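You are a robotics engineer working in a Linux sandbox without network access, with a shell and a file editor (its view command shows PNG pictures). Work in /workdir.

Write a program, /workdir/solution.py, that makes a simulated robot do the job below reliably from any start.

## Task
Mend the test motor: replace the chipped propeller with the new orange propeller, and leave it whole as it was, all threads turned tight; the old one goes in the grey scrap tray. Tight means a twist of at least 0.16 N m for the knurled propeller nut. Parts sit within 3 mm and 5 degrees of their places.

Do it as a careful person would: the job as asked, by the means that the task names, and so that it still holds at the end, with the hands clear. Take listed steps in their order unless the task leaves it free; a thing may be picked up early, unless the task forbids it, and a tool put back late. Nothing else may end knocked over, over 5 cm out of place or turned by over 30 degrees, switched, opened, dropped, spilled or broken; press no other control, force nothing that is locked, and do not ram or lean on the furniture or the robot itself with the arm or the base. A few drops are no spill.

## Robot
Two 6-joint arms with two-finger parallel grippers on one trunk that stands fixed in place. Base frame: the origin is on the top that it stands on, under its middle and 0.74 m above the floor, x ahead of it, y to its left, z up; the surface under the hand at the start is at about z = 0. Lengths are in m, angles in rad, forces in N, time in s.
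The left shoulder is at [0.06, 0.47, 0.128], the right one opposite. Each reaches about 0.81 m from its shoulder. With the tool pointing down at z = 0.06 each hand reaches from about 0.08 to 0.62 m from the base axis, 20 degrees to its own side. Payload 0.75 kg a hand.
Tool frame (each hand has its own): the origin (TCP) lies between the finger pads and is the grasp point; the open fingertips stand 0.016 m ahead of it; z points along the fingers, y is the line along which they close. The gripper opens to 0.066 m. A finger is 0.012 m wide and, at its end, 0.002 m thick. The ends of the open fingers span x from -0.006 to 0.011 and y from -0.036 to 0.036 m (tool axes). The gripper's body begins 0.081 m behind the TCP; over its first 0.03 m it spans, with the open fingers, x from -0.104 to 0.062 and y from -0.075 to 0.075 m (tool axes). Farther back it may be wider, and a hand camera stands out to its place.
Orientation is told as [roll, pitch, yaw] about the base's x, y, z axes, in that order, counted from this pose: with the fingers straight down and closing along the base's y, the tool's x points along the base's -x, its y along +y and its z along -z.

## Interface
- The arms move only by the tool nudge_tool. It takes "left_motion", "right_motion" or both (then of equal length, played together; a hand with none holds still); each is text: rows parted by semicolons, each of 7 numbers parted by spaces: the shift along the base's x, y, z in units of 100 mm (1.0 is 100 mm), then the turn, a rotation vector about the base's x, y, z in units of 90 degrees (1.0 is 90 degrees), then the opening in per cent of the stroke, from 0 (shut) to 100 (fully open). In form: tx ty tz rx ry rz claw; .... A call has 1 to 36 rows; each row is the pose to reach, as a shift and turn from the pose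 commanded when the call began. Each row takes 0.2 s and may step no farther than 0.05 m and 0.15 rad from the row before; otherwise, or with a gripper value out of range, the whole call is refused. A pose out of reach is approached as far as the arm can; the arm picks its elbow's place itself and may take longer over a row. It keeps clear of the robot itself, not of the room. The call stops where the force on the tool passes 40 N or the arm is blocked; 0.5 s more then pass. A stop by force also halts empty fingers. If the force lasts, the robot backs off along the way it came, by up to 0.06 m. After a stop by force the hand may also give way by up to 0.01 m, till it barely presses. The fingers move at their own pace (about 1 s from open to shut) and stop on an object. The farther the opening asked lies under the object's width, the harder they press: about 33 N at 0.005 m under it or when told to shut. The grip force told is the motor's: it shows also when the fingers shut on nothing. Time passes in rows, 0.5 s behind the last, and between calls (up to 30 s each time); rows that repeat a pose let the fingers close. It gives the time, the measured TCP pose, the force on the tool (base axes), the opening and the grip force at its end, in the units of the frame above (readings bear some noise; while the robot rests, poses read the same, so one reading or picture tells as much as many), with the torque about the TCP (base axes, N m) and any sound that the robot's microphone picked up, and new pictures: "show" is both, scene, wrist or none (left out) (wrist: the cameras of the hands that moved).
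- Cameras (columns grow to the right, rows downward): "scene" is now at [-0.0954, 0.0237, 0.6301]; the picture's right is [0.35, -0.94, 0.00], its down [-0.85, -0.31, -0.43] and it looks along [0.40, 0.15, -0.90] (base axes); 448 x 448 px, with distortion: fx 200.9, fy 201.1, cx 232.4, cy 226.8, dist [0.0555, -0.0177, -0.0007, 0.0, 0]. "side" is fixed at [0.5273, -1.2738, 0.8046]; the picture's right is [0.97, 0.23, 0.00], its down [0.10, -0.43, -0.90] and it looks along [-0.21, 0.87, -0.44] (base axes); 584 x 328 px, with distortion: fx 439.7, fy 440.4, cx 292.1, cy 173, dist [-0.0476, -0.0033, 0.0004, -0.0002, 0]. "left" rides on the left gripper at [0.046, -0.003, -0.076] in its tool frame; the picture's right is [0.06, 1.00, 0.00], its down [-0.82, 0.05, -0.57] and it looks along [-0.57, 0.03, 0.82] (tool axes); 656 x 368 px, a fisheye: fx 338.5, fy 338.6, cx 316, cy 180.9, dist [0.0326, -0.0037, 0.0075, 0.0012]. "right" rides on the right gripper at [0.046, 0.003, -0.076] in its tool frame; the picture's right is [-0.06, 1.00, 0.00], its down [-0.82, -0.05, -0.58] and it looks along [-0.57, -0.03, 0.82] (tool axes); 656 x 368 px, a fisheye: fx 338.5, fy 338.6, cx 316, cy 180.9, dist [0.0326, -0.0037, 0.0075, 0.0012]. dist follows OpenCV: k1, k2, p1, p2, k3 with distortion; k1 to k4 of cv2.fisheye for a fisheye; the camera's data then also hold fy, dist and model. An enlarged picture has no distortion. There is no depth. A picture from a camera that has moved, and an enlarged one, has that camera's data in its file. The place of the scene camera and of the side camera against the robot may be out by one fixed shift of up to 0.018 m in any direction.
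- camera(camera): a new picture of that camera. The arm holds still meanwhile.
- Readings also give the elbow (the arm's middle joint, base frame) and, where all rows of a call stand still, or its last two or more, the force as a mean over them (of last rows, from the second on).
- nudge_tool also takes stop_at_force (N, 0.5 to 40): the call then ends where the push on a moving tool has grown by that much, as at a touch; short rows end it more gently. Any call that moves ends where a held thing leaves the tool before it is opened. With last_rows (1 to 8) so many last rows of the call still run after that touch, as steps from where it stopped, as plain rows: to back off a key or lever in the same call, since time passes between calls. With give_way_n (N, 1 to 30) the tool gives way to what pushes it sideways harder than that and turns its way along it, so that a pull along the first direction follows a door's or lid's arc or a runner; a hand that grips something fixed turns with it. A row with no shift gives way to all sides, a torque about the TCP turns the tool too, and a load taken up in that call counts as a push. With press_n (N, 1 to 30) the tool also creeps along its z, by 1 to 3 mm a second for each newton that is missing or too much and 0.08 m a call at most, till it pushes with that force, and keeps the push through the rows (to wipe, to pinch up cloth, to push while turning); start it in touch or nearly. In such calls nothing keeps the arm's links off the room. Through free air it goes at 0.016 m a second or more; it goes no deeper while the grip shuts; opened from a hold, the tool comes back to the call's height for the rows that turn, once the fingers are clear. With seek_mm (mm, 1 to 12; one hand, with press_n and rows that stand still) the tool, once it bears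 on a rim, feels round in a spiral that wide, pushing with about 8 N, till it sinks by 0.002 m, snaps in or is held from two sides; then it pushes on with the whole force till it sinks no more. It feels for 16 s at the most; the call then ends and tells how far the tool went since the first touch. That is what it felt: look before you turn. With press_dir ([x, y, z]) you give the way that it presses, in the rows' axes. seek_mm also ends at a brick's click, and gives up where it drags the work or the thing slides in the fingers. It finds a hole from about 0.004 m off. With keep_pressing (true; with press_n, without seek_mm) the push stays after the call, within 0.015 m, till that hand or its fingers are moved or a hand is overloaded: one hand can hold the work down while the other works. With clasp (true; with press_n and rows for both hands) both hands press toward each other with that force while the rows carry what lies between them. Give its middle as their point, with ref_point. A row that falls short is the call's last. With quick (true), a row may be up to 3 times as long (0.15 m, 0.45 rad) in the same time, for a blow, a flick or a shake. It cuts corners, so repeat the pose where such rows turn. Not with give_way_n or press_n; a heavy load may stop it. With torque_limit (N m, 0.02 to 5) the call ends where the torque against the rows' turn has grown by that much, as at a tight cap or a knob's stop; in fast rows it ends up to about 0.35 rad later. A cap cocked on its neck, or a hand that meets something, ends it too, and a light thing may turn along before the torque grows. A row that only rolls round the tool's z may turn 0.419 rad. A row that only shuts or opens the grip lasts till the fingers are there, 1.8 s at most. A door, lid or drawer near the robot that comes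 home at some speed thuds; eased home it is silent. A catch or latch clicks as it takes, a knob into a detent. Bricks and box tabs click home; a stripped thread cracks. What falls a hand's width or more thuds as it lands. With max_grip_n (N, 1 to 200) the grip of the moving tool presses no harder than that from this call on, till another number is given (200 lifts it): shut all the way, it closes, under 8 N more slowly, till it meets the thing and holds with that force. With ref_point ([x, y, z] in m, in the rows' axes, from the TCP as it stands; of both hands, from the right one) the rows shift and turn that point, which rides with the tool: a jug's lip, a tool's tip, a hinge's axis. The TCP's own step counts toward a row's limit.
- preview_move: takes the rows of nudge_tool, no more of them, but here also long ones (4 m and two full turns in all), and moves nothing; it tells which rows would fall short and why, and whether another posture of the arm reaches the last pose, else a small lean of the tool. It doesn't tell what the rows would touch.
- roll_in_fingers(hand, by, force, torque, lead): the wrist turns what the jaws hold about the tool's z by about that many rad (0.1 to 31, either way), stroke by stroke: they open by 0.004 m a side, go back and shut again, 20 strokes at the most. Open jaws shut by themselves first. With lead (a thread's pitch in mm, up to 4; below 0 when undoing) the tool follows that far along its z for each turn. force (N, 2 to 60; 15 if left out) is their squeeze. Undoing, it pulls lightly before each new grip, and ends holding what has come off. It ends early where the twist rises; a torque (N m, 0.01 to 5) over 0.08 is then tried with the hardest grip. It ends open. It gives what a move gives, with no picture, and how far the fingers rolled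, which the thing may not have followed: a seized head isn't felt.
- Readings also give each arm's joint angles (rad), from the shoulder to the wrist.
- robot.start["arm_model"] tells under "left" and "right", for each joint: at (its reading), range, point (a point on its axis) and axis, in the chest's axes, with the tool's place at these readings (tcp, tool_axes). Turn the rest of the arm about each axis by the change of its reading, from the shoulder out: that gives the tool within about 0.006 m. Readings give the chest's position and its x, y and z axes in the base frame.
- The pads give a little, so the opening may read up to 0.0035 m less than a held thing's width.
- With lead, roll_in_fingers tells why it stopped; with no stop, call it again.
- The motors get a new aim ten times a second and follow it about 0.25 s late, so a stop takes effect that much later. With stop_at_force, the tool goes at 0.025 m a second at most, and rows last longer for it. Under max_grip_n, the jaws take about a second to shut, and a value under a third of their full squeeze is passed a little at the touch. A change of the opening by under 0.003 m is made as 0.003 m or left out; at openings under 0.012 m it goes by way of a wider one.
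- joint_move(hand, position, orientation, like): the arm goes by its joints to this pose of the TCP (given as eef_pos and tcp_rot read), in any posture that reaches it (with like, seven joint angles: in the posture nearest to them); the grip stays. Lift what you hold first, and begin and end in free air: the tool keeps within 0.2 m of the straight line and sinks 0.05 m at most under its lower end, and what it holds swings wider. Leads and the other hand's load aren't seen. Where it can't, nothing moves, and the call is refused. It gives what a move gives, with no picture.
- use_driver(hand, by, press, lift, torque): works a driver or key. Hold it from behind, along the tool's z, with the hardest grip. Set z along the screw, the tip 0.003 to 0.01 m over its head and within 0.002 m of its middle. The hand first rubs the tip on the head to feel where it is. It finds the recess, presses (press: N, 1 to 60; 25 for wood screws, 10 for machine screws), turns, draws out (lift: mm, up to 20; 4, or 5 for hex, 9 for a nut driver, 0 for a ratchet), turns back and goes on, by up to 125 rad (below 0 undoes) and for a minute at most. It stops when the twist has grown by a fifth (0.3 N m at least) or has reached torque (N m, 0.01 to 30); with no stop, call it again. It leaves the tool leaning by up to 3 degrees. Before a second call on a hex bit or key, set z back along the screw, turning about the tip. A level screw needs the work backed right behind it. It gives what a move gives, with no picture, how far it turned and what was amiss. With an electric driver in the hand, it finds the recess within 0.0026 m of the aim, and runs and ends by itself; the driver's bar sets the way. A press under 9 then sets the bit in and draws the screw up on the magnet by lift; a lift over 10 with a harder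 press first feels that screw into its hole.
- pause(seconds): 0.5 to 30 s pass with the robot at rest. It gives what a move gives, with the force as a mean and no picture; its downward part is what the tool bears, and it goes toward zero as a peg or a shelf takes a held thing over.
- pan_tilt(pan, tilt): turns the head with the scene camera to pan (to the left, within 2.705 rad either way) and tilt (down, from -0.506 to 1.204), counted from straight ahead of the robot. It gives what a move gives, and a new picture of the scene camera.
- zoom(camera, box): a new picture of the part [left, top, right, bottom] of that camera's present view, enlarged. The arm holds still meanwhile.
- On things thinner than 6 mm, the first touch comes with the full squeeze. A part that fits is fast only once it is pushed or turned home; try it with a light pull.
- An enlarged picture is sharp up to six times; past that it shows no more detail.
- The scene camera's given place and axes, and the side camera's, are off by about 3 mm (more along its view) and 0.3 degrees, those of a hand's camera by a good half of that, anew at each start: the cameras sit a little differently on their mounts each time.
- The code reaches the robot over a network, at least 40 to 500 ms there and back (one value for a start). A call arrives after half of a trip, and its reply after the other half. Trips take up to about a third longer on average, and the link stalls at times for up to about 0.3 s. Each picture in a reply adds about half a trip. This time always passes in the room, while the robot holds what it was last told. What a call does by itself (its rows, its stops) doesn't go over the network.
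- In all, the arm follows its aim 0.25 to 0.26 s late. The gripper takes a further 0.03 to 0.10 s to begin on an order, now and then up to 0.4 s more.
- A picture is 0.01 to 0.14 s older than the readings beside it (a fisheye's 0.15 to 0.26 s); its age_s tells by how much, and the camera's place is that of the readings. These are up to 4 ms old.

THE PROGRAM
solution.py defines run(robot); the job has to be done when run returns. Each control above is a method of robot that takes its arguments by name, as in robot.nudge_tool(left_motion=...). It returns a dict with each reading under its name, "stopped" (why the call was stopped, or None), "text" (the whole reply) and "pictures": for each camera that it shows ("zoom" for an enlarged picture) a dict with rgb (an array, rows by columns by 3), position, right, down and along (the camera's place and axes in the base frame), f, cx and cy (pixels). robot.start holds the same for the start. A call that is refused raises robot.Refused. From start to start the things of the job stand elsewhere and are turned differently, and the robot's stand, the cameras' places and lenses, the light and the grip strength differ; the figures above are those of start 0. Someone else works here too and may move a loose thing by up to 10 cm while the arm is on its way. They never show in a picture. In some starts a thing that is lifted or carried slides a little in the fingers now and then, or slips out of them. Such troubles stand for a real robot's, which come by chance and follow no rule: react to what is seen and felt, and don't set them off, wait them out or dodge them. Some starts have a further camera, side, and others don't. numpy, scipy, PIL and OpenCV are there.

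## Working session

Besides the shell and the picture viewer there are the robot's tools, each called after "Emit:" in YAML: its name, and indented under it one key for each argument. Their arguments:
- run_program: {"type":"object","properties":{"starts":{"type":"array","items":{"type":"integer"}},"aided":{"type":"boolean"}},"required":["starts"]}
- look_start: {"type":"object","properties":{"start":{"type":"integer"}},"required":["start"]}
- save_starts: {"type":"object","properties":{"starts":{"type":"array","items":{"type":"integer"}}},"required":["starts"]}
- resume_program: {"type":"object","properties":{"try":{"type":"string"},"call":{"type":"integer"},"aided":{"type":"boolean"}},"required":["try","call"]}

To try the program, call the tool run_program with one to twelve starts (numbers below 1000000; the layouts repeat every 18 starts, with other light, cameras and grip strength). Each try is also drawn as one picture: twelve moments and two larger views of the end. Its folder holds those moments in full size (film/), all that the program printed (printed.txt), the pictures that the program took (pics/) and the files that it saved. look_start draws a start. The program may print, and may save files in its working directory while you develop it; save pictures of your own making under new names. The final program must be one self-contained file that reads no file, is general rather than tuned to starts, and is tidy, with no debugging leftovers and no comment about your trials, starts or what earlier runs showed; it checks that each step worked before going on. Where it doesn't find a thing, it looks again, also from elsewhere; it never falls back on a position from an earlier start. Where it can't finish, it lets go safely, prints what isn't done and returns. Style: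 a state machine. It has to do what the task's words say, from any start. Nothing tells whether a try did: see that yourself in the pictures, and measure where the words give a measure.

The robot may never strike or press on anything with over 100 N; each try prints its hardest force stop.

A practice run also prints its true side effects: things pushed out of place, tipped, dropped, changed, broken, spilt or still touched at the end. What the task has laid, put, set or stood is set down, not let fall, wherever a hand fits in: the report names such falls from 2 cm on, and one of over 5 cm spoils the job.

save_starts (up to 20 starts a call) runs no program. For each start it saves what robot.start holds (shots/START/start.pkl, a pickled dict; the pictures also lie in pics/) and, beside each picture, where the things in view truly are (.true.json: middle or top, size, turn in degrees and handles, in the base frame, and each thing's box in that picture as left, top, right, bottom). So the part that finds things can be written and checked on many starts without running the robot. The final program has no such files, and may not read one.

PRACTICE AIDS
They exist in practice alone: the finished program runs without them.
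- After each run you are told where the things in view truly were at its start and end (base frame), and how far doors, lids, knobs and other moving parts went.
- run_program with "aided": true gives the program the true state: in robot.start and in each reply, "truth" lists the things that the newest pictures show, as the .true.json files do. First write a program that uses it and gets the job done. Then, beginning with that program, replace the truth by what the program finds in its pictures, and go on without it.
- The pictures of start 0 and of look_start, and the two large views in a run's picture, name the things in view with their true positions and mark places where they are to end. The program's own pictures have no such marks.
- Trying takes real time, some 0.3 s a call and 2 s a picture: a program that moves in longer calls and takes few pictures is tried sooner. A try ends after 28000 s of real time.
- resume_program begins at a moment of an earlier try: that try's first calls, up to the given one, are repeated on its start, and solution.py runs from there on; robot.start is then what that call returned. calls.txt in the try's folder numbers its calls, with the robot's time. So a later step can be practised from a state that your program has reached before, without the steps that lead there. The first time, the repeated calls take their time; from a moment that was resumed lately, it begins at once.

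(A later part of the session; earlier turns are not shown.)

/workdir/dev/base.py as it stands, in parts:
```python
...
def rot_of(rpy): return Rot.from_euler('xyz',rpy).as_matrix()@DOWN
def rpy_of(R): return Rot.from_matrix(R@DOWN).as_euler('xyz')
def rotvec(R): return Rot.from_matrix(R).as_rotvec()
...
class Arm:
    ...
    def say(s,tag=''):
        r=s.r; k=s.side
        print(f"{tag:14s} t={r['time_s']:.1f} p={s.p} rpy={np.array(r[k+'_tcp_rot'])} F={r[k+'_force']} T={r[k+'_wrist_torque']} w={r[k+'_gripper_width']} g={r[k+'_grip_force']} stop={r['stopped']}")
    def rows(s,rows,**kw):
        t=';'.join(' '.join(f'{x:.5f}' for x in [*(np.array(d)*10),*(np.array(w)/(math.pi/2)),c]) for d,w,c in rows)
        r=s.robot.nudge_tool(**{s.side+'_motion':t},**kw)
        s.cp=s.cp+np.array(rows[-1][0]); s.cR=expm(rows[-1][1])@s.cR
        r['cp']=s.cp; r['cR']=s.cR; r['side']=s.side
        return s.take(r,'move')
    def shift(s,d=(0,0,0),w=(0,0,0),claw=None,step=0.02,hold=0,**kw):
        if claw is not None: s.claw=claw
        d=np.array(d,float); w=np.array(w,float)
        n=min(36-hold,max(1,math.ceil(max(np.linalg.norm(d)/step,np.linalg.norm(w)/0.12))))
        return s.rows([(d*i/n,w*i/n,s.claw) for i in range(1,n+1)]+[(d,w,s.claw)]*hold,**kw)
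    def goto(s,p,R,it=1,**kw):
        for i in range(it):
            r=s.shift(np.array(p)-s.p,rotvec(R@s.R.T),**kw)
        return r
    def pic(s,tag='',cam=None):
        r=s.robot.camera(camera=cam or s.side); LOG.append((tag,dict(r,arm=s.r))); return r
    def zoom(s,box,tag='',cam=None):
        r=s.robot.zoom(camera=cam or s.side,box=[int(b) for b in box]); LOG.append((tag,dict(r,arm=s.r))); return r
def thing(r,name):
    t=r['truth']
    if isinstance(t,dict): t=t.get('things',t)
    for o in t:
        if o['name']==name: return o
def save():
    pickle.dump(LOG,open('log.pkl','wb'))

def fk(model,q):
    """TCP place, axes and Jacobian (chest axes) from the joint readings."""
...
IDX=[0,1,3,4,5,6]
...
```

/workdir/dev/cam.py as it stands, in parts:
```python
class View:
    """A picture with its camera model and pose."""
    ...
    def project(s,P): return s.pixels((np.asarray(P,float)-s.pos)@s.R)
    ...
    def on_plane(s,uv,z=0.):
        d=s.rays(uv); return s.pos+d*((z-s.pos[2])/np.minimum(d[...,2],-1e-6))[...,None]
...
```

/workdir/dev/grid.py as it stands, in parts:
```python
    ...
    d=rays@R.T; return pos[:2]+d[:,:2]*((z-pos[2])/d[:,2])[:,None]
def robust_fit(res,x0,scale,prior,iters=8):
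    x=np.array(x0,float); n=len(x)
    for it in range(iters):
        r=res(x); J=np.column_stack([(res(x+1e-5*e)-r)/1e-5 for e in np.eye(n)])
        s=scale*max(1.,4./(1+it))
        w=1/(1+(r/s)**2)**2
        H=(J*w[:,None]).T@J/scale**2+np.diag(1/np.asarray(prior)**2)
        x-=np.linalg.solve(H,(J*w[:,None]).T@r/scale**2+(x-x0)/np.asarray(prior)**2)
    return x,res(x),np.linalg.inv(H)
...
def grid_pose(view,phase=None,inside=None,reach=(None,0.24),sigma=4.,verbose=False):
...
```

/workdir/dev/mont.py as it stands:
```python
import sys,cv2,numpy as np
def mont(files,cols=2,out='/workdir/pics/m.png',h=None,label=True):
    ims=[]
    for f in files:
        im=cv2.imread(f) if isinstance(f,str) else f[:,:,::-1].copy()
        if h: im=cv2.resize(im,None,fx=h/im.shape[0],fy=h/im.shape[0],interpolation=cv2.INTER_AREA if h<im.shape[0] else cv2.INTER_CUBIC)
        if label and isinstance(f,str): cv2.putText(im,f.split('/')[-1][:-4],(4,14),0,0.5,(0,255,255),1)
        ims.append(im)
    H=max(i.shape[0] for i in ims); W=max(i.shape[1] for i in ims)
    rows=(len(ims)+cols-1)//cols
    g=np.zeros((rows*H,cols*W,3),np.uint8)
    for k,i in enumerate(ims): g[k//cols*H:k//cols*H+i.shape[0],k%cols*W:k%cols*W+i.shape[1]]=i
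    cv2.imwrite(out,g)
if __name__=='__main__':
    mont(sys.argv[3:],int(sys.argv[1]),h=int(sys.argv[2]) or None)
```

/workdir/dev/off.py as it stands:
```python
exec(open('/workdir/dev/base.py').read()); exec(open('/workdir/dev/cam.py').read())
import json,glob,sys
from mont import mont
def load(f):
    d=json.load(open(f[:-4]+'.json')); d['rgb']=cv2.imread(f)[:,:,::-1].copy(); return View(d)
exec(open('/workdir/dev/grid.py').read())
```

```bash
cd /workdir/dev; cat > hand.py <<'EOF'
SLACK=np.array([2.,16.,5.,2.,4.,2.])*1e-3
class Hand(Arm):
    def __init__(s,robot,side='left'):
        Arm.__init__(s,robot,side)
        s.m=robot.start['arm_model'][side]; s.slack=np.zeros(6)
        s.dp=np.zeros(3); s.dR=np.eye(3)   # true = dR @ R, p + dp
    @property
    def J(s): return fk(s.m,s.r[s.side+'_joint angles'])[2]
    def glide(s,d=(0,0,0),w=(0,0,0),claw=None,step=0.015,relax=True,least=2,dead=0.0006,**kw):
        if claw is not None: s.claw=claw
        x=np.r_[d,w].astype(float); J=s.J; p0,R0=s.p,s.R
        n=min(32,max(least,math.ceil(max(np.linalg.norm(x[:3])/step,np.linalg.norm(x[3:])/0.11))))
        q=np.array(s.r[s.side+'_joint angles']); rows=[]; base=J@s.slack
        for i in range(1,n+1):
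            dq=np.linalg.solve(J.T@J+1e-6*np.eye(6),J.T@x)
            lead=SLACK*np.sign(dq)*(np.abs(dq)>dead)
            if i==1: rows.append(J@lead-base)
            q[IDX]+=dq/n; J=fk(s.m,q)[2]
            rows.append(x*i/n+J@lead-base)
        end=lead
        if relax:
            rows+=[rows[-1]]*2+[x-base]; end=np.zeros(6)
        r=s.rows([(v[:3],v[3:],s.claw) for v in rows],**kw)
        miss=x-np.r_[s.p-p0,rotvec(s.R@R0.T)]; J=s.J
        m=np.linalg.solve(J.T@J+1e-6*np.eye(6),J.T@miss)
        s.slack=np.clip(lead+m,-SLACK,SLACK)-(lead-end)
        s.slack=np.clip(s.slack,-SLACK,SLACK)
        return r
    def settle(s,p,R,tol=0.0005,atol=0.008,tries=8,verbose=False,**kw):
        for i in range(tries):
            d=np.array(p)-s.p; w=rotvec(R@s.R.T)
            if verbose: print('   ',i,np.round(d*1000,1),np.round(w*1000),np.round(s.slack*1000),s.r[s.side+'_force'])
            if np.linalg.norm(d)<tol and np.linalg.norm(w)<atol: break
            s.glide(d,w,**kw)
        return i
EOF
cat > e5.py <<'EOF'
def run(robot):
    L=Hand(robot); Rr=Arm(robot,'right')
    st=thing(robot.start,'motor test stand'); c=np.array(st['centre']); yaw=math.radians(st['yaw'])
    Rr.goto([0.25,-0.35,0.28],rot_of([0,0,0]))
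    R=rot_of([0,0,-1.0])
    rng=np.random.default_rng(0)
    L.settle([c[0],c[1],0.2],R,tol=0.003,atol=0.02)
    for k in range(4):
        print(k); L.settle(np.array([c[0],c[1],0.175])+rng.uniform(-1,1,3)*0.008,R,verbose=True,tol=0.0004)
EOF
cat base.py hand.py e5.py > ../solution.py
```

```text
(no output)
```

Emit:
run_program:
  starts: [0,4]
  aided: true

```text
start 0: the program ran to its end; ended at 74 s after 35 calls; force stops 0; side effects: none; picture: runs/008_start0/film.png
truly, at the start (base frame, m): motor test stand middle [0.325, 0.084, 0.061], turned -130.0 degrees; orange propeller middle [0.293, 0.359, 0.006], turned -160.0 degrees; white spinner cone middle [0.325, 0.084, 0.115], turned -130.0 degrees; chipped propeller middle [0.331, 0.092, 0.083], turned -130.0 degrees; scrap top [0.219, -0.121, 0.004], turned -94.0 degrees; grey scrap tray middle [0.219, -0.121, 0.011], turned -94.0 degrees; yellow supply lead middle [0.266, -0.25, 0.003]; leaflet middle [0.573, 0.118, 0.133], turned -95.0 degrees; yellow plug middle [0.305, -0.29, 0.006], turned -90.0 degrees; white plug middle [0.325, -0.343, 0.006], turned -90.0 degrees
truly, at the end (base frame, m): motor test stand middle [0.325, 0.084, 0.061], turned -130.0 degrees; orange propeller middle [0.293, 0.359, 0.006], turned -160.0 degrees; white spinner cone middle [0.325, 0.084, 0.115], turned -130.0 degrees; chipped propeller middle [0.331, 0.092, 0.083], turned -130.0 degrees; scrap top [0.219, -0.121, 0.004], turned -94.0 degrees; leaflet middle [0.573, 0.118, 0.133], turned -95.0 degrees; white lead middle [0.229, -0.395, 0.002]; white plug middle [0.325, -0.343, 0.006], turned -90.0 degrees; yellow plug middle [0.305, -0.29, 0.006], turned -90.0 degrees; grey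 scrap tray middle [0.219, -0.121, 0.011], turned -94.0 degrees; yellow supply lead middle [0.266, -0.25, 0.003]; white plug middle [0.325, -0.447, 0.006], turned -90.0 degrees; red plug middle [0.328, -0.493, 0.006], turned -90.0 degrees; purple hard-case pack middle [0.422, -0.625, 0.028], turned -90.0 degrees
[-1.  0.  0.  0.  0. -2.] [3.4, -4.5, 2.1]
    1 [ 1.8 -1.8  2. ] [-4. -3. -0.] [-1.  0. -5.  0.  4.  0.] [4.9, -6.6, 2.4]
    2 [-0.7  0.8  0.1] [-2. -1. -2.] [ 0. -6.  5.  0. -4.  0.] [-0.6, 0.5, -0.7]
    3 [-0.2  1.3  1.3] [-2. -1. -0.] [-1.  0.  0.  0.  0.  0.] [3.3, -3.5, 4.0]
    4 [0.8 0.3 3. ] [-6. -4.  0.] [ 0.  0. -2.  0.  0.  0.] [5.5, -6.9, 2.7]
    5 [-0.9 -0.2  1.2] [-1. -3.  5.] [ 2.  0.  2. -2. -2.  2.] [5.5, -8.2, 2.8]
    6 [ 0.4  0.2 -0.2] [-1.  2. -4.] [-2.  0.  0.  2.  0. -2.] [3.3, -5.1, -0.6]
    7 [-0.3 -0.1 -0.4] [1. 2. 4.] [ 0.  1. -0.  0.  1.  2.] [4.0, -5.8, 2.5]
1
    0 [-9.3  8.  15. ] [-1. -3. -0.] [ 1.  0. -5. -2.  0.  0.] [2.4, -4.9, 1.1]
    1 [ 1.1 -1.1  0.1] [-4. -0.  2.] [-2.  3. -4.  2. -2.  0.] [2.3, -3.1, 0.8]
    2 [ 1.1  0.1 -1.7] [ 2.  1. -0.] [ 0.  0.  0. -0.  0. -2.] [-1.8, 2.6, -3.1]
    3 [-1.  -0.5 -2.5] [3. 2. 0.] [ 2.  0.  5. -0.  0.  2.] [-4.2, 7.7, -4.6]
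    4 [-0.6  0.7 -1.4] [7. 2. 0.] [ 0.  0.  0. -2.  3.  0.] [2.3, -2.5, 1.8]
    5 [ 0.7 -0.6  1.2] [-2. -1. -7.] [-0.  0. -5.  0.  0. -2.] [-2.0, 3.1, -1.6]
    6 [ 0.6 -0.3  1.4] [-3. -2. -0.] [-1. -1.  0.  0.  0.  0.] [3.7, -4.8, 2.3]
    7 [-0.1  0.3 -0.2] [ 3. -1.  0.] [ 1.  0.  0. -2.  1.  1.] [-1.3, 2.5, -2.8]
2
    0 [ 9.3 -1.  -6.1] [ 3. -1.  0.] [ 1.  0.  0. -2.  1.  1.] [-1.3, 2.5, -2.8]
    1 [-0.2 -0.2  1.1] [ 2.  1. -0.] [1. 0. 0. 0. 4. 1.] [-3.0, 5.0, -2.9]
    2 [-0.4  0.5 -1.1] [5. 1. 0.] [ 0.  0.  1. -2.  0.  0.] [2.0, -2.4, 1.6]
    3 [ 0.9 -0.5  0.3] [-2. -1. -0.] [-1.  0. -4.  0.  0. -1.] [-0.5, 1.0, -1.3]
    4 [-0.4  0.5  1.5] [-1. -3. -0.] [ 1. -5.  3. -2. -1.  1.] [0.7, -0.4, -0.1]
    5 [-0.3  0.6  1.1] [-1. -3. -0.] [0. 0. 0. 0. 0. 0.] [0.4, -0.4, 0.3]
    6 [-0.6  1.8  0.3] [1. 3. 2.] [-2.  0.  0.  2.  0. -0.] [2.0, -3.2, 1.2]
    7 [0.5 0.2 2.3] [-6. -2.  2.] [ 0.  0. -1.  0. -1.  0.] [3.0, -3.0, 1.5]
3
    0 [ 4.8  1.6 -9.4] [ 1. -2. -0.] [ 2.  0.  5. -2.  0.  2.] [5.5, -8.6, 2.7]
    1 [ 0.7 -0.4 -1.1] [ 3.  2. -2.] [ 0.  0. -5.  0.  4.  0.] [-4.8, 5.9, -4.7]
    2 [ 0.4 -0.4 -1.9] [3. 2. 7.] [ 0.  0.  0. -0.  0.  2.] [-2.3, 2.8, -1.3]
    3 [-0.4  0.7 -0.4] [5. 3. 1.] [ 0.  0.  0. -0.  0.  0.] [1.3, -1.3, 1.9]
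    4 [ 0.1 -0.2  1.7] [-6. -4. -5.] [ 0. -5.  2.  0. -4. -2.] [1.9, -1.4, 0.2]
    5 [0.6 0.1 1.7] [-6. -4.  2.] [-1.  0.  0.  0.  0.  1.] [0.8, -0.7, -0.1]
    6 [-0.   0.8  1.6] [-2. -1. -0.] [ 0.  0.  0.  0.  1. -1.] [3.6, -4.6, 2.6]
    7 [-0.3 -0.1  1.5] [-3. -2. -2.] [ 1.  0. -1.  0.  0.  0.] [2.8, -3.1, 1.3]

start 4: the program ran to its end; ended at 67 s after 33 calls; force stops 0; side effects: none; picture: runs/008_start4/film.png
truly, at the start (base frame, m): motor test stand middle [0.431, 0.086, 0.061], turned -88.0 degrees; orange propeller middle [0.457, 0.284, 0.006], turned -99.0 degrees; white spinner cone middle [0.431, 0.086, 0.115], turned -88.0 degrees; chipped propeller middle [0.431, 0.096, 0.083], turned -88.0 degrees; scrap top [0.287, -0.06, 0.004], turned -97.0 degrees; grey scrap tray middle [0.287, -0.06, 0.011], turned -97.0 degrees; yellow supply lead middle [0.316, -0.251, 0.003]; yellow plug middle [0.355, -0.29, 0.006], turned -90.0 degrees; white plug middle [0.374, -0.343, 0.006], turned -90.0 degrees; leaflet middle [0.636, -0.004, 0.133], turned -87.0 degrees; white lead middle [0.279, -0.395, 0.002]
truly, at the end (base frame, m): motor test stand middle [0.431, 0.086, 0.061], turned -88.0 degrees; orange propeller middle [0.457, 0.284, 0.006], turned -99.0 degrees; white spinner cone middle [0.431, 0.086, 0.115], turned -88.0 degrees; chipped propeller middle [0.431, 0.096, 0.083], turned -88.0 degrees; scrap top [0.287, -0.06, 0.004], turned -97.0 degrees; leaflet middle [0.636, -0.004, 0.133], turned -87.0 degrees; grey scrap tray middle [0.287, -0.06, 0.011], turned -97.0 degrees; white lead middle [0.279, -0.395, 0.002]; white plug middle [0.374, -0.343, 0.006], turned -90.0 degrees; yellow plug middle [0.355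, -0.29, 0.006], turned -90.0 degrees; yellow supply lead middle [0.316, -0.251, 0.003]; white plug middle [0.374, -0.447, 0.006], turned -90.0 degrees; red plug middle [0.378, -0.493, 0.006], turned -90.0 degrees; purple hard-case pack middle [0.472, -0.625, 0.028], turned -90.0 degrees
0
    0 [  1.3  -4.1 -32. ] [-1. -3. -0.] [0. 0. 0. 0. 0. 2.] [8.5, -7.5, 6.0]
    1 [ 1.3 -0.1  7.8] [-10. -11.   4.] [-1.  0. -5.  0.  4.  0.] [3.1, -3.3, -1.2]
    2 [0.4 0.1 2.6] [-4.  2. -2.] [ 0.  3.  0.  2.  0. -2.] [12.7, -12.7, 4.2]
    3 [ 1.1 -0.1 -2.6] [ 2.  1. -2.] [ 0.  0.  0. -0. -3.  0.] [-3.7, 1.6, -3.5]
    4 [ 0.4 -0.3 -4.5] [ 5.  1. -2.] [ 1.  0.  5. -2.  0.  0.] [-7.7, 7.4, -5.9]
    5 [-0.6  0.1 -3. ] [6. 4. 3.] [0. 0. 0. 0. 0. 2.] [-9.0, 9.8, -5.9]
    6 [-0.   0.  -0.9] [2. 5. 5.] [-1.  0. -5.  2.  4.  0.] [-9.8, 10.4, -5.9]
    7 [0.2 0.3 0.9] [-1. -3. -0.] [ 0. -3.  2. -2. -2. -0.] [-10.5, 9.4, -5.8]
1
    0 [-9.8  8.9 15.8] [-3. -2.  0.] [-1.  0. -2.  1.  1. -1.] [-9.0, 8.6, -5.5]
    1 [-0.7  0.7  7. ] [-8. -5.  2.] [-1.  0. -5.  2.  4.  0.] [-1.8, 1.1, -3.5]
    2 [-0.4  0.5 -2.4] [ 4.  3. -3.] [ 0.  0.  5. -1. -4. -2.] [-5.5, 5.4, -5.0]
    3 [-0.  -0.8 -2.2] [ 0.  0. -3.] [1. 1. 0. 0. 0. 0.] [-7.4, 7.7, -5.4]
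    4 [ 0.1 -0.7  5.8] [-8. -5. -0.] [ 0. -2. -5.  2.  4.  0.] [-4.5, 4.1, -4.9]
    5 [-0.8  0.7 -2.6] [5. 8. 2.] [-1.  1.  5.  0.  0.  2.] [10.2, -10.2, 4.8]
    6 [ 0.1 -0.3 -2.3] [ 3. -1.  0.] [ 1.  0.  0. -2. -4.  0.] [0.0, -0.7, -0.5]
    7 [ 0.3 -0.7  2. ] [-1. -3.  2.] [ 0.  0. -5.  0.  4.  0.] [11.3, -11.3, 5.3]
2
    0 [ 9.  -1.1 -8.3] [3. 4. 2.] [-0.  0.  5.  1. -2.  0.] [8.2, -6.9, 4.1]
    1 [ 2.  -0.  -3.2] [ 3.  2. -3.] [ 0.  0.  0. -1.  0.  0.] [-10.3, 10.8, -7.1]
    2 [-1.6  0.2 -3.6] [ 3.  2. -5.] [  2. -10.   5.   0.  -4.   0.] [-7.0, 7.5, -3.3]
    3 [-1.3 -0.2  7.4] [-6. -7. -0.] [ 0.  0. -5.  0.  4.  2.] [7.7, -7.8, 5.6]
    4 [0.2 0.2 4.7] [-8. -5. -0.] [-1.  0.  0.  2.  0. -1.] [10.0, -8.8, 4.2]
    5 [0.1 0.3 0.1] [-3. -2.  6.] [ 0.  0.  5.  0. -4.  2.] [6.6, -6.1, 2.9]
3
    0 [ 5.4  1.7 -8.6] [-3. -2.  6.] [ 0.  0.  5.  0. -4.  2.] [6.6, -6.1, 2.9]
    1 [1.3 0.2 1.9] [-3. -2. -0.] [ 0.  0. -5.  0.  4.  0.] [11.1, -11.6, 5.1]
    2 [-0.5 -0.4 -1.8] [ 4.  0. -2.] [ 2.  0.  2. -2. -1.  0.] [4.7, -5.3, 2.6]
    3 [0.1 0.2 1.7] [ 1.  3. -2.] [-1.  0. -5.  2.  4. -2.] [5.8, -6.7, 2.6]
    4 [-0.3 -0.7 -1.4] [ 3. -1. -3.] [ 2.  0.  0. -2. -1.  0.] [7.4, -7.7, 4.1]
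    5 [-0.6 -0.4 -3.1] [4. 3. 2.] [0. 0. 5. 0. 0. 2.] [-9.3, 9.2, -6.4]
    6 [-0.8 -0.1 -3.4] [3. 5. 2.] [0. 0. 0. 2. 0. 0.] [-11.0, 10.5, -6.0]
    7 [0.2 0.3 0.6] [2. 1. 4.] [-0.  3. -5. -0.  4.  0.] [-0.5, -0.7, 1.5]
```

```bash
cd /workdir/dev; cat > e6.py <<'EOF'
def run(robot):
    L=Hand(robot); Rr=Arm(robot,'right')
    st=thing(robot.start,'motor test stand'); c=np.array(st['centre']); yaw=math.radians(st['yaw'])
    Rr.goto([0.25,-0.35,0.28],rot_of([0,0,0]))
    R=rot_of([0,0,-1.0])
    L.settle([0.3,0.3,0.2],R,tol=0.003,atol=0.02)
    L.settle([0.33,0.25,0.12],R,tol=0.003,atol=0.02)
    p0=L.p; q0=np.array(L.r['left_joint angles'])
    def show(tag):
        r=L.r; tau=L.J.T@np.r_[r['left_force'],r['left_wrist_torque']]
        print(f"{tag:8s} {r['time_s']:5.1f}",np.round((L.p-p0)*1000,1),np.round((np.array(r['left_joint angles'])-q0)[IDX]*1000).astype(int),np.round(tau[:5],1))
    for name,d,n,k in (('zero',[0,0,0],3,3),('x.01',[1e-5,0,0],1,6),('x.01n',[1e-5,0,0],4,6),('x.2',[2e-4,0,0],1,16),('z-.3',[0,0,-3e-4],1,16),('y.3n',[0,3e-4,0],4,12)):
        for i in range(k):
            L.rows([(np.array(d)*(j+1)/n,[0,0,0],100) for j in range(n)]); show(name)
EOF
cat base.py hand.py e6.py > ../solution.py
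```

```text
(no output)
```

Emit:
run_program:
  starts: [0]
  aided: true

```text
start 0: the program ran to its end; ended at 82 s after 63 calls; force stops 0; side effects: none; picture: runs/009_start0/film.png
truly, at the start (base frame, m): motor test stand middle [0.325, 0.084, 0.061], turned -130.0 degrees; orange propeller middle [0.293, 0.359, 0.006], turned -160.0 degrees; white spinner cone middle [0.325, 0.084, 0.115], turned -130.0 degrees; chipped propeller middle [0.331, 0.092, 0.083], turned -130.0 degrees; scrap top [0.219, -0.121, 0.004], turned -94.0 degrees; grey scrap tray middle [0.219, -0.121, 0.011], turned -94.0 degrees; yellow supply lead middle [0.266, -0.25, 0.003]; leaflet middle [0.573, 0.118, 0.133], turned -95.0 degrees; yellow plug middle [0.305, -0.29, 0.006], turned -90.0 degrees; white plug middle [0.325, -0.343, 0.006], turned -90.0 degrees
truly, at the end (base frame, m): motor test stand middle [0.325, 0.084, 0.061], turned -130.0 degrees; orange propeller middle [0.293, 0.359, 0.006], turned -160.0 degrees; white spinner cone middle [0.325, 0.084, 0.115], turned -130.0 degrees; chipped propeller middle [0.331, 0.092, 0.083], turned -130.0 degrees; scrap top [0.219, -0.121, 0.004], turned -94.0 degrees; leaflet middle [0.573, 0.118, 0.133], turned -95.0 degrees; white lead middle [0.229, -0.395, 0.002]; white plug middle [0.325, -0.343, 0.006], turned -90.0 degrees; yellow plug middle [0.305, -0.29, 0.006], turned -90.0 degrees; yellow supply lead middle [0.266, -0.25, 0.003]; white plug middle [0.325, -0.447, 0.006], turned -90.0 degrees; red plug middle [0.328, -0.493, 0.006], turned -90.0 degrees; grey scrap tray middle [0.219, -0.121, 0.011], turned -94.0 degrees; purple hard-case pack middle [0.422, -0.625, 0.028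], turned -90.0 degrees
 -5 -1 -1 -5  0] [0.4 0.5 1.3 0.3 0.6]
x.2       46.4 [ 1.6 -0.6  2.2] [-1 -5 -1 -1 -5  0] [0.1 0.6 2.1 0.  1.1]
x.2       47.4 [ 1.8 -0.7  2.3] [-1 -5 -3 -1 -5  0] [-0.1  0.4  1.7 -0.   1. ]
z-.3      48.3 [ 2.5 -0.5  2.5] [-3 -5 -3 -1 -5 -2] [0.1 0.  1.4 0.1 1. ]
z-.3      49.3 [ 2.6 -0.5  2.5] [-3 -5 -3 -1 -5 -2] [ 0.2 -0.2  0.4  0.1  0.5]
z-.3      50.2 [ 2.7 -0.5  2.5] [-3 -5 -3 -1 -5 -2] [ 0.2 -0.2  0.4  0.2  0.5]
z-.3      51.2 [ 2.8 -0.6  2.6] [-3 -5 -3 -1 -5 -2] [0.1 0.3 1.5 0.1 0.9]
z-.3      52.2 [ 2.9 -0.7  2.6] [-3 -5 -3 -1 -5 -2] [-0.2 -0.3  0.2 -0.   0.5]
z-.3      53.1 [ 3.  -0.7  2.6] [-3 -5 -3 -1 -7 -2] [ 0.2 -0.3 -0.2  0.1  0.3]
z-.3      54.1 [ 3.1 -0.3  2.4] [-3 -3 -3 -1 -7 -2] [ 0.3 -0.5 -0.   0.2  0.5]
z-.3      55.1 [ 3.2 -0.3  2.4] [-3 -3 -3 -1 -7 -2] [-0.1  0.2  1.9 -0.1  1.3]
z-.3      56.0 [ 3.6 -0.6  2.4] [-3 -3 -5 -1 -9 -2] [ 0.  -0.7  0.2  0.   0.7]
z-.3      57.0 [ 3.8 -1.3  2.5] [ -3  -3  -5  -1 -12  -2] [ 0.2 -0.8 -0.5  0.1  0.3]
z-.3      58.0 [ 3.8 -1.4  2.3] [ -3  -3  -3  -1 -12  -2] [-0.  -0.9 -0.8  0.   0.2]
z-.3      58.9 [ 3.8 -1.3  2.2] [ -3  -3  -3  -1 -12  -2] [ 0.2 -0.7 -0.2  0.2  0.4]
z-.3      59.9 [ 3.8 -1.3  2.1] [ -3  -3  -3  -1 -12  -2] [ 0.1 -0.1  0.9  0.1  0.8]
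z-.3      60.9 [ 3.8 -1.3  2. ] [ -3  -3  -3  -1 -12  -2] [-0.2 -0.6 -1.1 -0.  -0.2]
z-.3      61.9 [ 4.1 -1.3  1.8] [ -3  -3  -3  -1 -14  -2] [ 0.1 -0.8 -1.   0.1  0. ]
z-.3      62.8 [ 4.  -1.2  1.6] [ -3  -3  -1  -1 -14  -2] [ 0.3 -0.8 -0.8  0.3  0.1]
y.3n      64.4 [ 3.9 -1.1  1.3] [ -3  -1  -1  -1 -16  -2] [-0.4 -0.6 -0.9 -0.2 -0.2]
y.3n      66.0 [ 3.7 -0.9  1. ] [ -3  -1  -1  -1 -16  -2] [-0.1 -0.8 -1.  -0.  -0.1]
y.3n      67.5 [ 3.6 -0.8  0.7] [ -3  -1   0  -1 -16  -2] [ 0.4 -0.8 -1.1  0.2 -0.1]
y.3n      69.1 [ 3.5 -0.6  0.5] [ -3  -1   0  -1 -16  -2] [ 0.  -1.  -0.9  0.   0.1]
y.3n      70.7 [ 3.9 -0.4  0.4] [ -5  -1   2  -1 -16  -4] [ 0.4 -0.8 -0.7  0.2  0.2]
y.3n      72.2 [ 3.9 -0.3  0.2] [ -5  -1   2  -1 -16  -4] [-0.1 -0.6 -0.7  0.  -0. ]
y.3n      73.8 [4.  0.5 0. ] [ -8  -1   2  -1 -18  -7] [-0.1 -0.4 -0.8 -0.1 -0.2]
y.3n      75.3 [ 4.1  0.4 -0.3] [ -8  -1   4  -1 -19  -7] [-0.  -0.5 -1.1  0.  -0.2]
y.3n      76.9 [ 3.8  0.7 -0.8] [ -8  -1   6  -1 -19  -7] [ 0.1 -0.3 -1.2  0.  -0.5]
y.3n      78.5 [ 4.   1.2 -1. ] [ -8  -1   6  -1 -19  -7] [0.2 0.2 0.5 0.1 0.2]
y.3n      80.0 [ 3.9  1.2 -1.1] [-10  -1   6  -1 -19  -7] [-0.1 -0.3 -0.6 -0.  -0.2]
y.3n      81.6 [ 3.9  1.7 -1.3] [-10  -1   6  -1 -19  -9] [ 0.  -0.4 -0.9  0.1 -0.2]
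```

```bash
cd /workdir; head -12 runs/009_start0/printed.txt
```

```text
zero      13.9 [0. 0. 0.] [0 0 2 0 0 0] [-0.1  0.3 -1.4  0.  -0.9]
zero      15.3 [-0.1  0.   0. ] [ 0 -1  2 -1 -2  0] [-0.1 -0.1 -1.5 -0.  -0.7]
zero      16.7 [-0.1  0.1  0.1] [ 0 -1  2 -1 -2  0] [-0.2 -0.1 -1.5  0.  -0.7]
x.01      17.6 [-0.2  0.1  0.1] [ 0 -1  2 -1 -2  0] [ 0.   0.3 -1.   0.1 -0.7]
x.01      18.6 [-0.2  0.1  0.1] [ 0 -1  2 -1 -2  0] [ 0.   0.1 -1.5  0.1 -0.9]
x.01      19.6 [-0.2  0.1  0.1] [ 0 -1  2 -1 -2  0] [-0.5 -0.1 -1.1 -0.2 -0.5]
x.01      20.5 [-0.2  0.1  0.2] [ 0 -1  2 -1 -2  0] [-0.3  0.2 -1.2 -0.2 -0.8]
x.01      21.5 [-0.2  0.1  0.2] [ 0 -3  4 -1 -2  0] [ 0.   0.4 -0.8  0.1 -0.6]
x.01      22.4 [-0.2  0.1  0.2] [ 0 -3  4 -1 -2  0] [-0.1  0.5 -0.5  0.  -0.4]
x.01n     24.0 [-0.3  0.1  0.3] [ 0 -3  4 -1 -4  0] [-0.1  0.1 -0.7 -0.  -0.4]
x.01n     25.6 [-0.3  0.1  0.4] [ 0 -3  4 -1 -4  0] [-0.2  0.1 -0.7 -0.1 -0.4]
x.01n     27.1 [-0.3  0.1  0.5] [ 0 -3  4 -1 -4  0] [-0.1  0.5 -0.5 -0.  -0.5]
```

```bash
cd /workdir/dev; cat > edges.py <<'EOF'
def sample(img,uv):
    uv=np.asarray(uv,np.float32)
    return cv2.remap(img,uv[...,0],uv[...,1],cv2.INTER_LINEAR,borderMode=cv2.BORDER_REPLICATE)
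def edge_profile(img,uv,nrm,reach):
    t=np.arange(-reach-1,reach+1.01,0.5)
    s=sample(img,uv[:,None]+t[None,:,None]*nrm[:,None])
    return t[2:-2],(s[:,4:]-s[:,:-4])
def fit_edges(view,img,model,x0,prior,reach=(6,3,2),keep=None,signed=False,floor=6.):
    """model(x) -> pixels, unit normals."""
    x=np.array(x0,float)
    for rch in reach:
        uv,nrm=model(x)
        t,g=edge_profile(img,uv,nrm,rch)
        g=g if signed else (np.linalg.norm(g,axis=-1) if g.ndim==3 else np.abs(g))
        k=np.clip((g*np.exp(-0.5*(t/rch/1.2)**2)).argmax(1),1,len(t)-2); i=np.arange(len(k))
        a,b,c=g[i,k-1],g[i,k],g[i,k+1]
        ok=(b>floor)&(b>=a)&(b>=c)&(uv[:,0]>rch)&(uv[:,0]<view.w-rch-1)&(uv[:,1]>rch)&(uv[:,1]<view.h-rch-1)
        if keep is not None: ok&=keep(uv,nrm)
        if ok.sum()<8: return None
        at=(uv+(t[k]+0.25*(a-c)/np.minimum(a-2*b+c,-1e-6))[:,None]*nrm)[ok]; n=nrm[ok]
        dx,r,C=robust_fit(lambda d:((model(x0+d)[0][ok]-at)*n).sum(1),np.zeros(len(x)),max(0.7,rch/4),prior,start=x-x0)
        x=x0+dx
    return x,dict(inl=int((np.abs(r)<1.2).sum()),n=int(ok.sum()),sd=np.sqrt(np.diag(C)),med=float(np.median(np.abs(r))),at=at)
def outline(view,P,T):
    uv=view.project(P); d=view.project(P+T*1e-4)-uv; d/=np.linalg.norm(d,axis=1,keepdims=True)+1e-12
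    return uv,np.column_stack([d[:,1],-d[:,0]])
def square(view,c,yaw,half,z,n=40):
    t=np.linspace(-0.92,0.92,n)*half; P=[];T=[]
    for k in range(4):
        a=yaw+k*math.pi/2; e=np.array([math.cos(a),math.sin(a),0]); f=np.array([-e[1],e[0],0])
        P.append(np.r_[c,z]+e*half+t[:,None]*f); T.append(np.tile(f,(n,1)))
    return outline(view,np.vstack(P),np.vstack(T))
def circle(view,c,r,z,n=72):
    a=np.arange(n)*2*math.pi/n
    return outline(view,np.r_[c,z]+r*np.column_stack([np.cos(a),np.sin(a),0*a]),np.column_stack([-np.sin(a),np.cos(a),0*a]))
def draw(im,uv,col=(255,0,255),k=1):
    for u in uv*k+(k-1)/2:
        if np.all(np.abs(u)<5000): cv2.circle(im,(int(round(u[0])),int(round(u[1]))),0 if k==1 else 1,col,-1)
EOF
python3 - <<'EOF'
s=open('grid.py').read()
s=s.replace("def robust_fit(res,x0,scale,prior,iters=8):\n    x=np.array(x0,float)","def robust_fit(res,x0,scale,prior,iters=8,start=None):\n    x=np.array(x0 if start is None else start,float)")
open('grid.py','w').write(s)
EOF
echo "exec(open('/workdir/dev/edges.py').read())" >> off.py
python3 -c "
from off import *
ims=[]
for f in ['004_start0/pics/005_left','004_start0/pics/011_left','004_start0/pics/054_left','004_start0/pics/059_left']:
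    v=load('../runs/'+f+'.png')
    i=grid_pose(v,inside=lambda X,Y:Y>-0.16)
    img=v.rgb.astype(np.float32)
    x,inf=fit_edges(v,img,lambda x:square(v,x[:2],x[2],0.065,x[3]),np.array([0.333,0.078,math.radians(-130),0.012]),[0.02,0.02,0.1,0.01],reach=(16,8,4,2))
    inf.pop('at'); print(x,np.degrees(x[2]),inf)
    im=v.rgb.copy(); draw(im,square(v,x[:2],x[2],0.065,x[3])[0]); draw(im,circle(v,x[:2],0.0195,0.1)[0]); ims.append(im)
mont(ims)
"
```

```text
[ 0.3408  0.0773 -2.2604  0.0039] -129.51109815540613 {'inl': 68, 'n': 69, 'sd': array([0.0002, 0.0002, 0.0031, 0.0006]), 'med': 0.10579581101265577}
[ 0.3409  0.0775 -2.2607  0.0059] -129.52921762663314 {'inl': 77, 'n': 78, 'sd': array([0.0001, 0.0002, 0.0023, 0.0003]), 'med': 0.09911651943300506}
[ 0.3409  0.0775 -2.2608  0.0057] -129.5358688973307 {'inl': 78, 'n': 78, 'sd': array([0.0001, 0.0002, 0.0024, 0.0004]), 'med': 0.10805304606219476}
[ 0.3424  0.0793 -2.264   0.0062] -129.71962974018024 {'inl': 93, 'n': 95, 'sd': array([0.0001, 0.0001, 0.0017, 0.0003]), 'med': 0.1471574330683139}
```

View /workdir/pics/m.png

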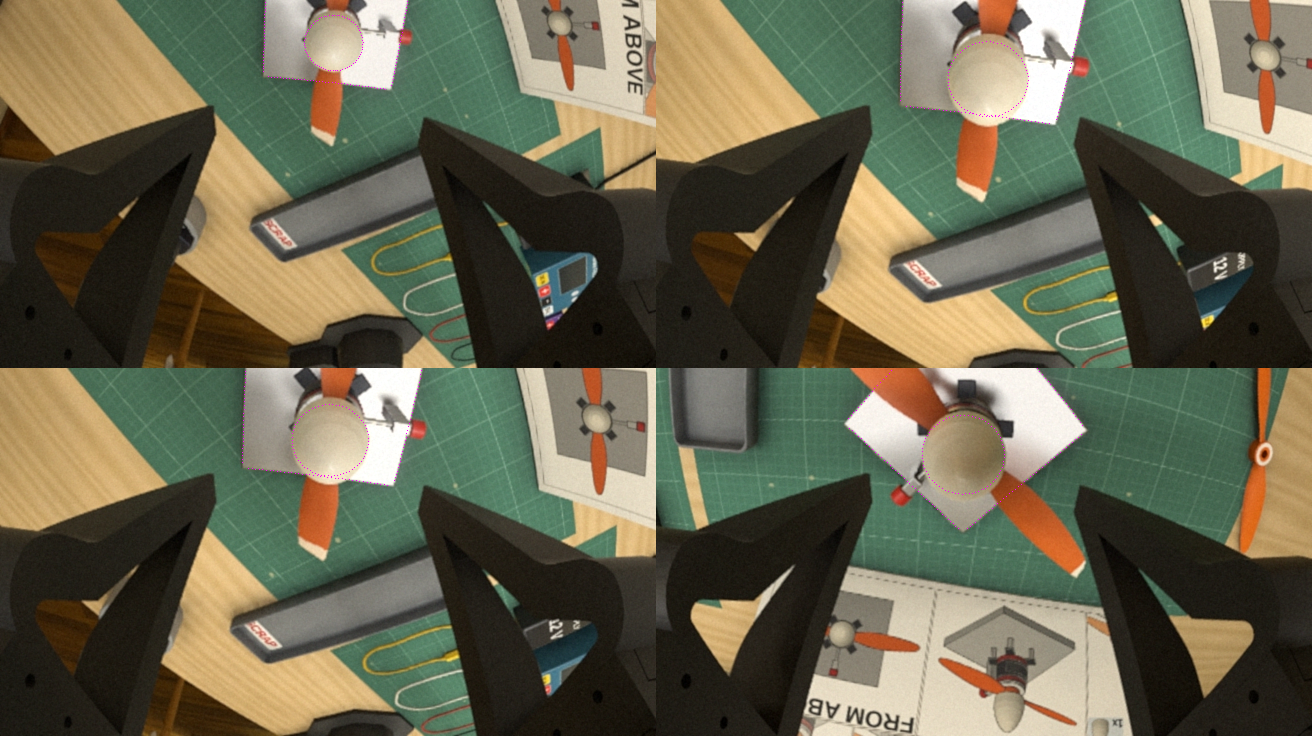

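```bash
cd /workdir/dev; cat > a5.py <<'EOF'
from off import *
from scipy.optimize import least_squares
for run,c0,yaw in (('005_start0',[0.341,0.078],-130),('005_start4',[0.445,0.082],-88)):
    log=pickle.load(open(f'../runs/{run}/log.pkl','rb'))
    V=[]
    for tag,r in log:
        if 'arm' in r and (tag[0]=='y' or tag in('r1','r2','r3')):
            v=View(r['pictures']['left'])
            grid_pose(v,inside=lambda X,Y:Y>-0.16)
            img=v.rgb.astype(np.float32)
            x,inf=fit_edges(v,img,lambda x:square(v,x[:2],x[2],0.065,x[3]),np.array([*c0,math.radians(yaw),0.008]),[0.02,0.02,0.1,0.01],reach=(16,8,4,2))
            V.append((v,inf['at'])); print(tag,x,inf['inl'],inf['n'])
    def res(x):
        o=[]
        for v,at in V:
            P=v.on_plane(at,x[3])[:,:2]-x[:2]; c,s=math.cos(x[2]),math.sin(x[2])
            o.append(np.maximum(np.abs(P@[c,s]),np.abs(P@[-s,c]))-x[4])
        return np.concatenate(o)*1000
    s=least_squares(res,np.r_[x,0.065],loss='cauchy',f_scale=0.2); print(s.x,np.median(np.abs(s.fun)))
EOF
python3 a5.py
```

```text
r1 [ 0.3421  0.0786 -2.2614  0.0067] 78 80
r2 [ 0.3416  0.0781 -2.2617  0.0063] 77 81
r3 [ 0.3419  0.0785 -2.2634  0.0066] 82 84
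y-1.6 [ 0.3414  0.0776 -2.2594  0.0056] 95 97
y-2.2 [ 0.3409  0.0775 -2.2605  0.0055] 79 80
y-1.6 [ 0.3415  0.0776 -2.2595  0.0056] 88 90
y-1.0 [ 0.3418  0.0783 -2.261   0.0065] 76 78
y-0.4 [ 0.3423  0.0789 -2.2631  0.0065] 89 90
y0.2 [ 0.3424  0.0795 -2.264   0.006 ] 91 91
[ 0.3415  0.0791 -2.2617  0.0119  0.0636] 0.15415176781952145
r1 [ 0.4486  0.0807 -1.5371  0.0061] 79 79
r2 [ 0.448   0.0798 -1.5376  0.005 ] 82 83
r3 [ 0.4488  0.0808 -1.5379  0.0065] 75 76
y-1.6 [ 0.4478  0.0801 -1.539   0.0053] 76 78
y-2.2 [ 0.4472  0.08   -1.5412  0.005 ] 91 91
y-1.6 [ 0.4479  0.0801 -1.5394  0.0056] 84 85
y-1.0 [ 0.4486  0.0807 -1.5378  0.0065] 85 85
y-0.4 [ 0.4489  0.0813 -1.54    0.0069] 78 82
y0.2 [ 0.4488  0.0818 -1.5369  0.0065] 75 75
[ 0.4481  0.0816 -1.5386  0.0127  0.0633] 0.18713009737295755
```

```bash
cd /workdir/dev; cat > hand.py <<'EOF'
class Hand(Arm):
    def __init__(s,robot,side='left'):
        Arm.__init__(s,robot,side)
        s.m=robot.start['arm_model'][side]
        s.dp=np.zeros(3); s.dR=np.eye(3)   # true = dR @ R, p + dp
        v=View(robot.start['pictures'][side]) if side in robot.start['pictures'] and robot.start['time_s']==0 else None
        s.cam_p=s.R.T@(v.pos-s.p) if v else np.array([0.0463,-0.0035,-0.075]); s.cam_R=s.R.T@v.R if v else CAMR
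    @property
    def J(s): return fk(s.m,s.r[s.side+'_joint angles'])[2]
    @property
    def tp(s): return s.p+s.dp
    @property
    def tR(s): return s.dR@s.R
    def fix(s,tag='fix'):
        r=s.pic(tag); v=View(r['pictures'][s.side]); p0,R0=v.pos.copy(),v.R.copy()
        tcp=p0-R0@s.cam_R.T@s.cam_p
        v.R=s.dR@R0; v.pos=tcp+s.dp+v.R@s.cam_R.T@s.cam_p
        i=grid_pose(v,inside=lambda X,Y:Y>-0.16)
        if i is None or i['good']<0.7: print('NO FIX',i); return v
        s.dR=v.R@R0.T; s.dp=v.pos-v.R@s.cam_R.T@s.cam_p-tcp
        r['true']=(v.pos,v.R)
        print(f'  fix {tag}',np.round(s.dp*1000,1),np.round(np.degrees(rotvec(s.dR)),2),i['n'],round(i['good'],2),round(i['major'],1),'tcp',s.tp,'rpy',np.round(np.degrees(rpy_of(s.tR)),1))
        return v
    def settle(s,p,R,tol=0.0007,ztol=0.0015,atol=0.015,tries=8,verbose=False,step=0.015,**kw):
        for i in range(tries):
            d=np.array(p)-s.tp; w=rotvec(R@s.tR.T)
            if verbose: print('   ',i,np.round(d*1000,1),np.round(w*1000))
            if np.linalg.norm(d[:2])<tol and abs(d[2])<ztol and np.linalg.norm(w)<atol: break
            s.shift(d,w,step=min(step,max(np.linalg.norm(d)/4,1e-4)),**kw)
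        return i
    def line(s,p,R,step=0.004,gain=0.6,ztol=0.001,most=40,verbose=False,**kw):
        """straight up or down in short calls, steering sideways on the way"""
        for i in range(most):
            d=np.array(p)-s.tp; w=rotvec(R@s.tR.T)
            if verbose: print('   ',i,np.round(d*1000,1),np.round(w*1000),s.r[s.side+'_force'],s.r[s.side+'_gripper_width'],s.r['stopped'])
            if abs(d[2])<ztol: break
            s.shift([d[0]*gain,d[1]*gain,np.clip(d[2],-step,step)],w*gain*0.5,step=step/3,**kw)
            if s.r['stopped']: print(s.r['stopped']); break
    def grip(s,claw,**kw):
        s.claw=claw
        return s.rows([([0,0,0],[0,0,0],claw)],**kw)
CAMR=np.array([[0.0598,-0.8229,-0.5651],[0.9982,0.0468,0.0374],[-0.0043,-0.5663,0.8242]])
EOF
python3 -c "
from off import *
s=pickle.load(open('../shots/0/start.pkl','rb')); v=View(s['pictures']['left']); R=rot_of(s['left_tcp_rot']); print(R.T@v.R, R.T@(v.pos-s['left_eef_pos']))
for i in range(1,6):
    s=pickle.load(open(f'../shots/{i}/start.pkl','rb')); v=View(s['pictures']['left']); R=rot_of(s['left_tcp_rot']); print((R.T@v.R).ravel(), R.T@(v.pos-s['left_eef_pos']))
"
cat > e7.py <<'EOF'
def run(robot):
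    L=Hand(robot); Rr=Arm(robot,'right')
    c=np.array([0.3415,0.0791]); yaw=math.radians(-129.6)
    Rr.goto([0.25,-0.35,0.28],rot_of([0,0,0]))
    R=rot_of([0,0,yaw])
    L.fix()
    L.settle([*c,0.21],R,tol=0.003,ztol=0.005,atol=0.03); L.fix()
    L.settle([*c,0.17],R,verbose=True); L.fix()
    L.line([*c,0.105],R,step=0.008,verbose=True); L.settle([*c,0.105],R,verbose=True); L.fix()
    L.grip(0,max_grip_n=15); L.say('grip'); L.fix()
    L.zoom([156,0,476,240])
    L.line([*c,0.15],R,step=0.004,verbose=True,most=12); L.say('pull'); print(L.r['text']); L.fix()
    print([o for o in L.pic(cam='scene')['truth'] if 'spinner' in o['name'] or 'nut' in o['name'] or 'stand' in o['name'] or 'washer' in o['name']])
    robot.zoom(camera="side", box=[278,160,375,215])
    save()
EOF
cat base.py cam.py grid.py edges.py hand.py e7.py > ../solution.py
```

```text
[[ 0.0588 -0.8167 -0.5741]
 [ 0.9983  0.0478  0.0342]
 [-0.0005 -0.5751  0.8181]] [ 0.0471 -0.0033 -0.0751]
[ 0.0591 -0.8177 -0.5726  0.9983  0.0477  0.0349 -0.0012 -0.5737  0.8191] [ 0.0469 -0.0033 -0.0752]
[ 0.058  -0.8171 -0.5735  0.9983  0.0468  0.0343 -0.0012 -0.5746  0.8185] [ 0.0462 -0.003  -0.0751]
[ 0.0604 -0.8175 -0.5728  0.9982  0.0491  0.0353 -0.0007 -0.5738  0.819 ] [ 0.0464 -0.0023 -0.0749]
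[ 0.0584 -0.8164 -0.5745  0.9983  0.0477  0.0337 -0.0001 -0.5755  0.8178] [ 0.0461 -0.002  -0.0749]
[ 0.0572 -0.8163 -0.5748  0.9984  0.0466  0.0331 -0.0002 -0.5757  0.8177] [ 0.0472 -0.0025 -0.0751]
```

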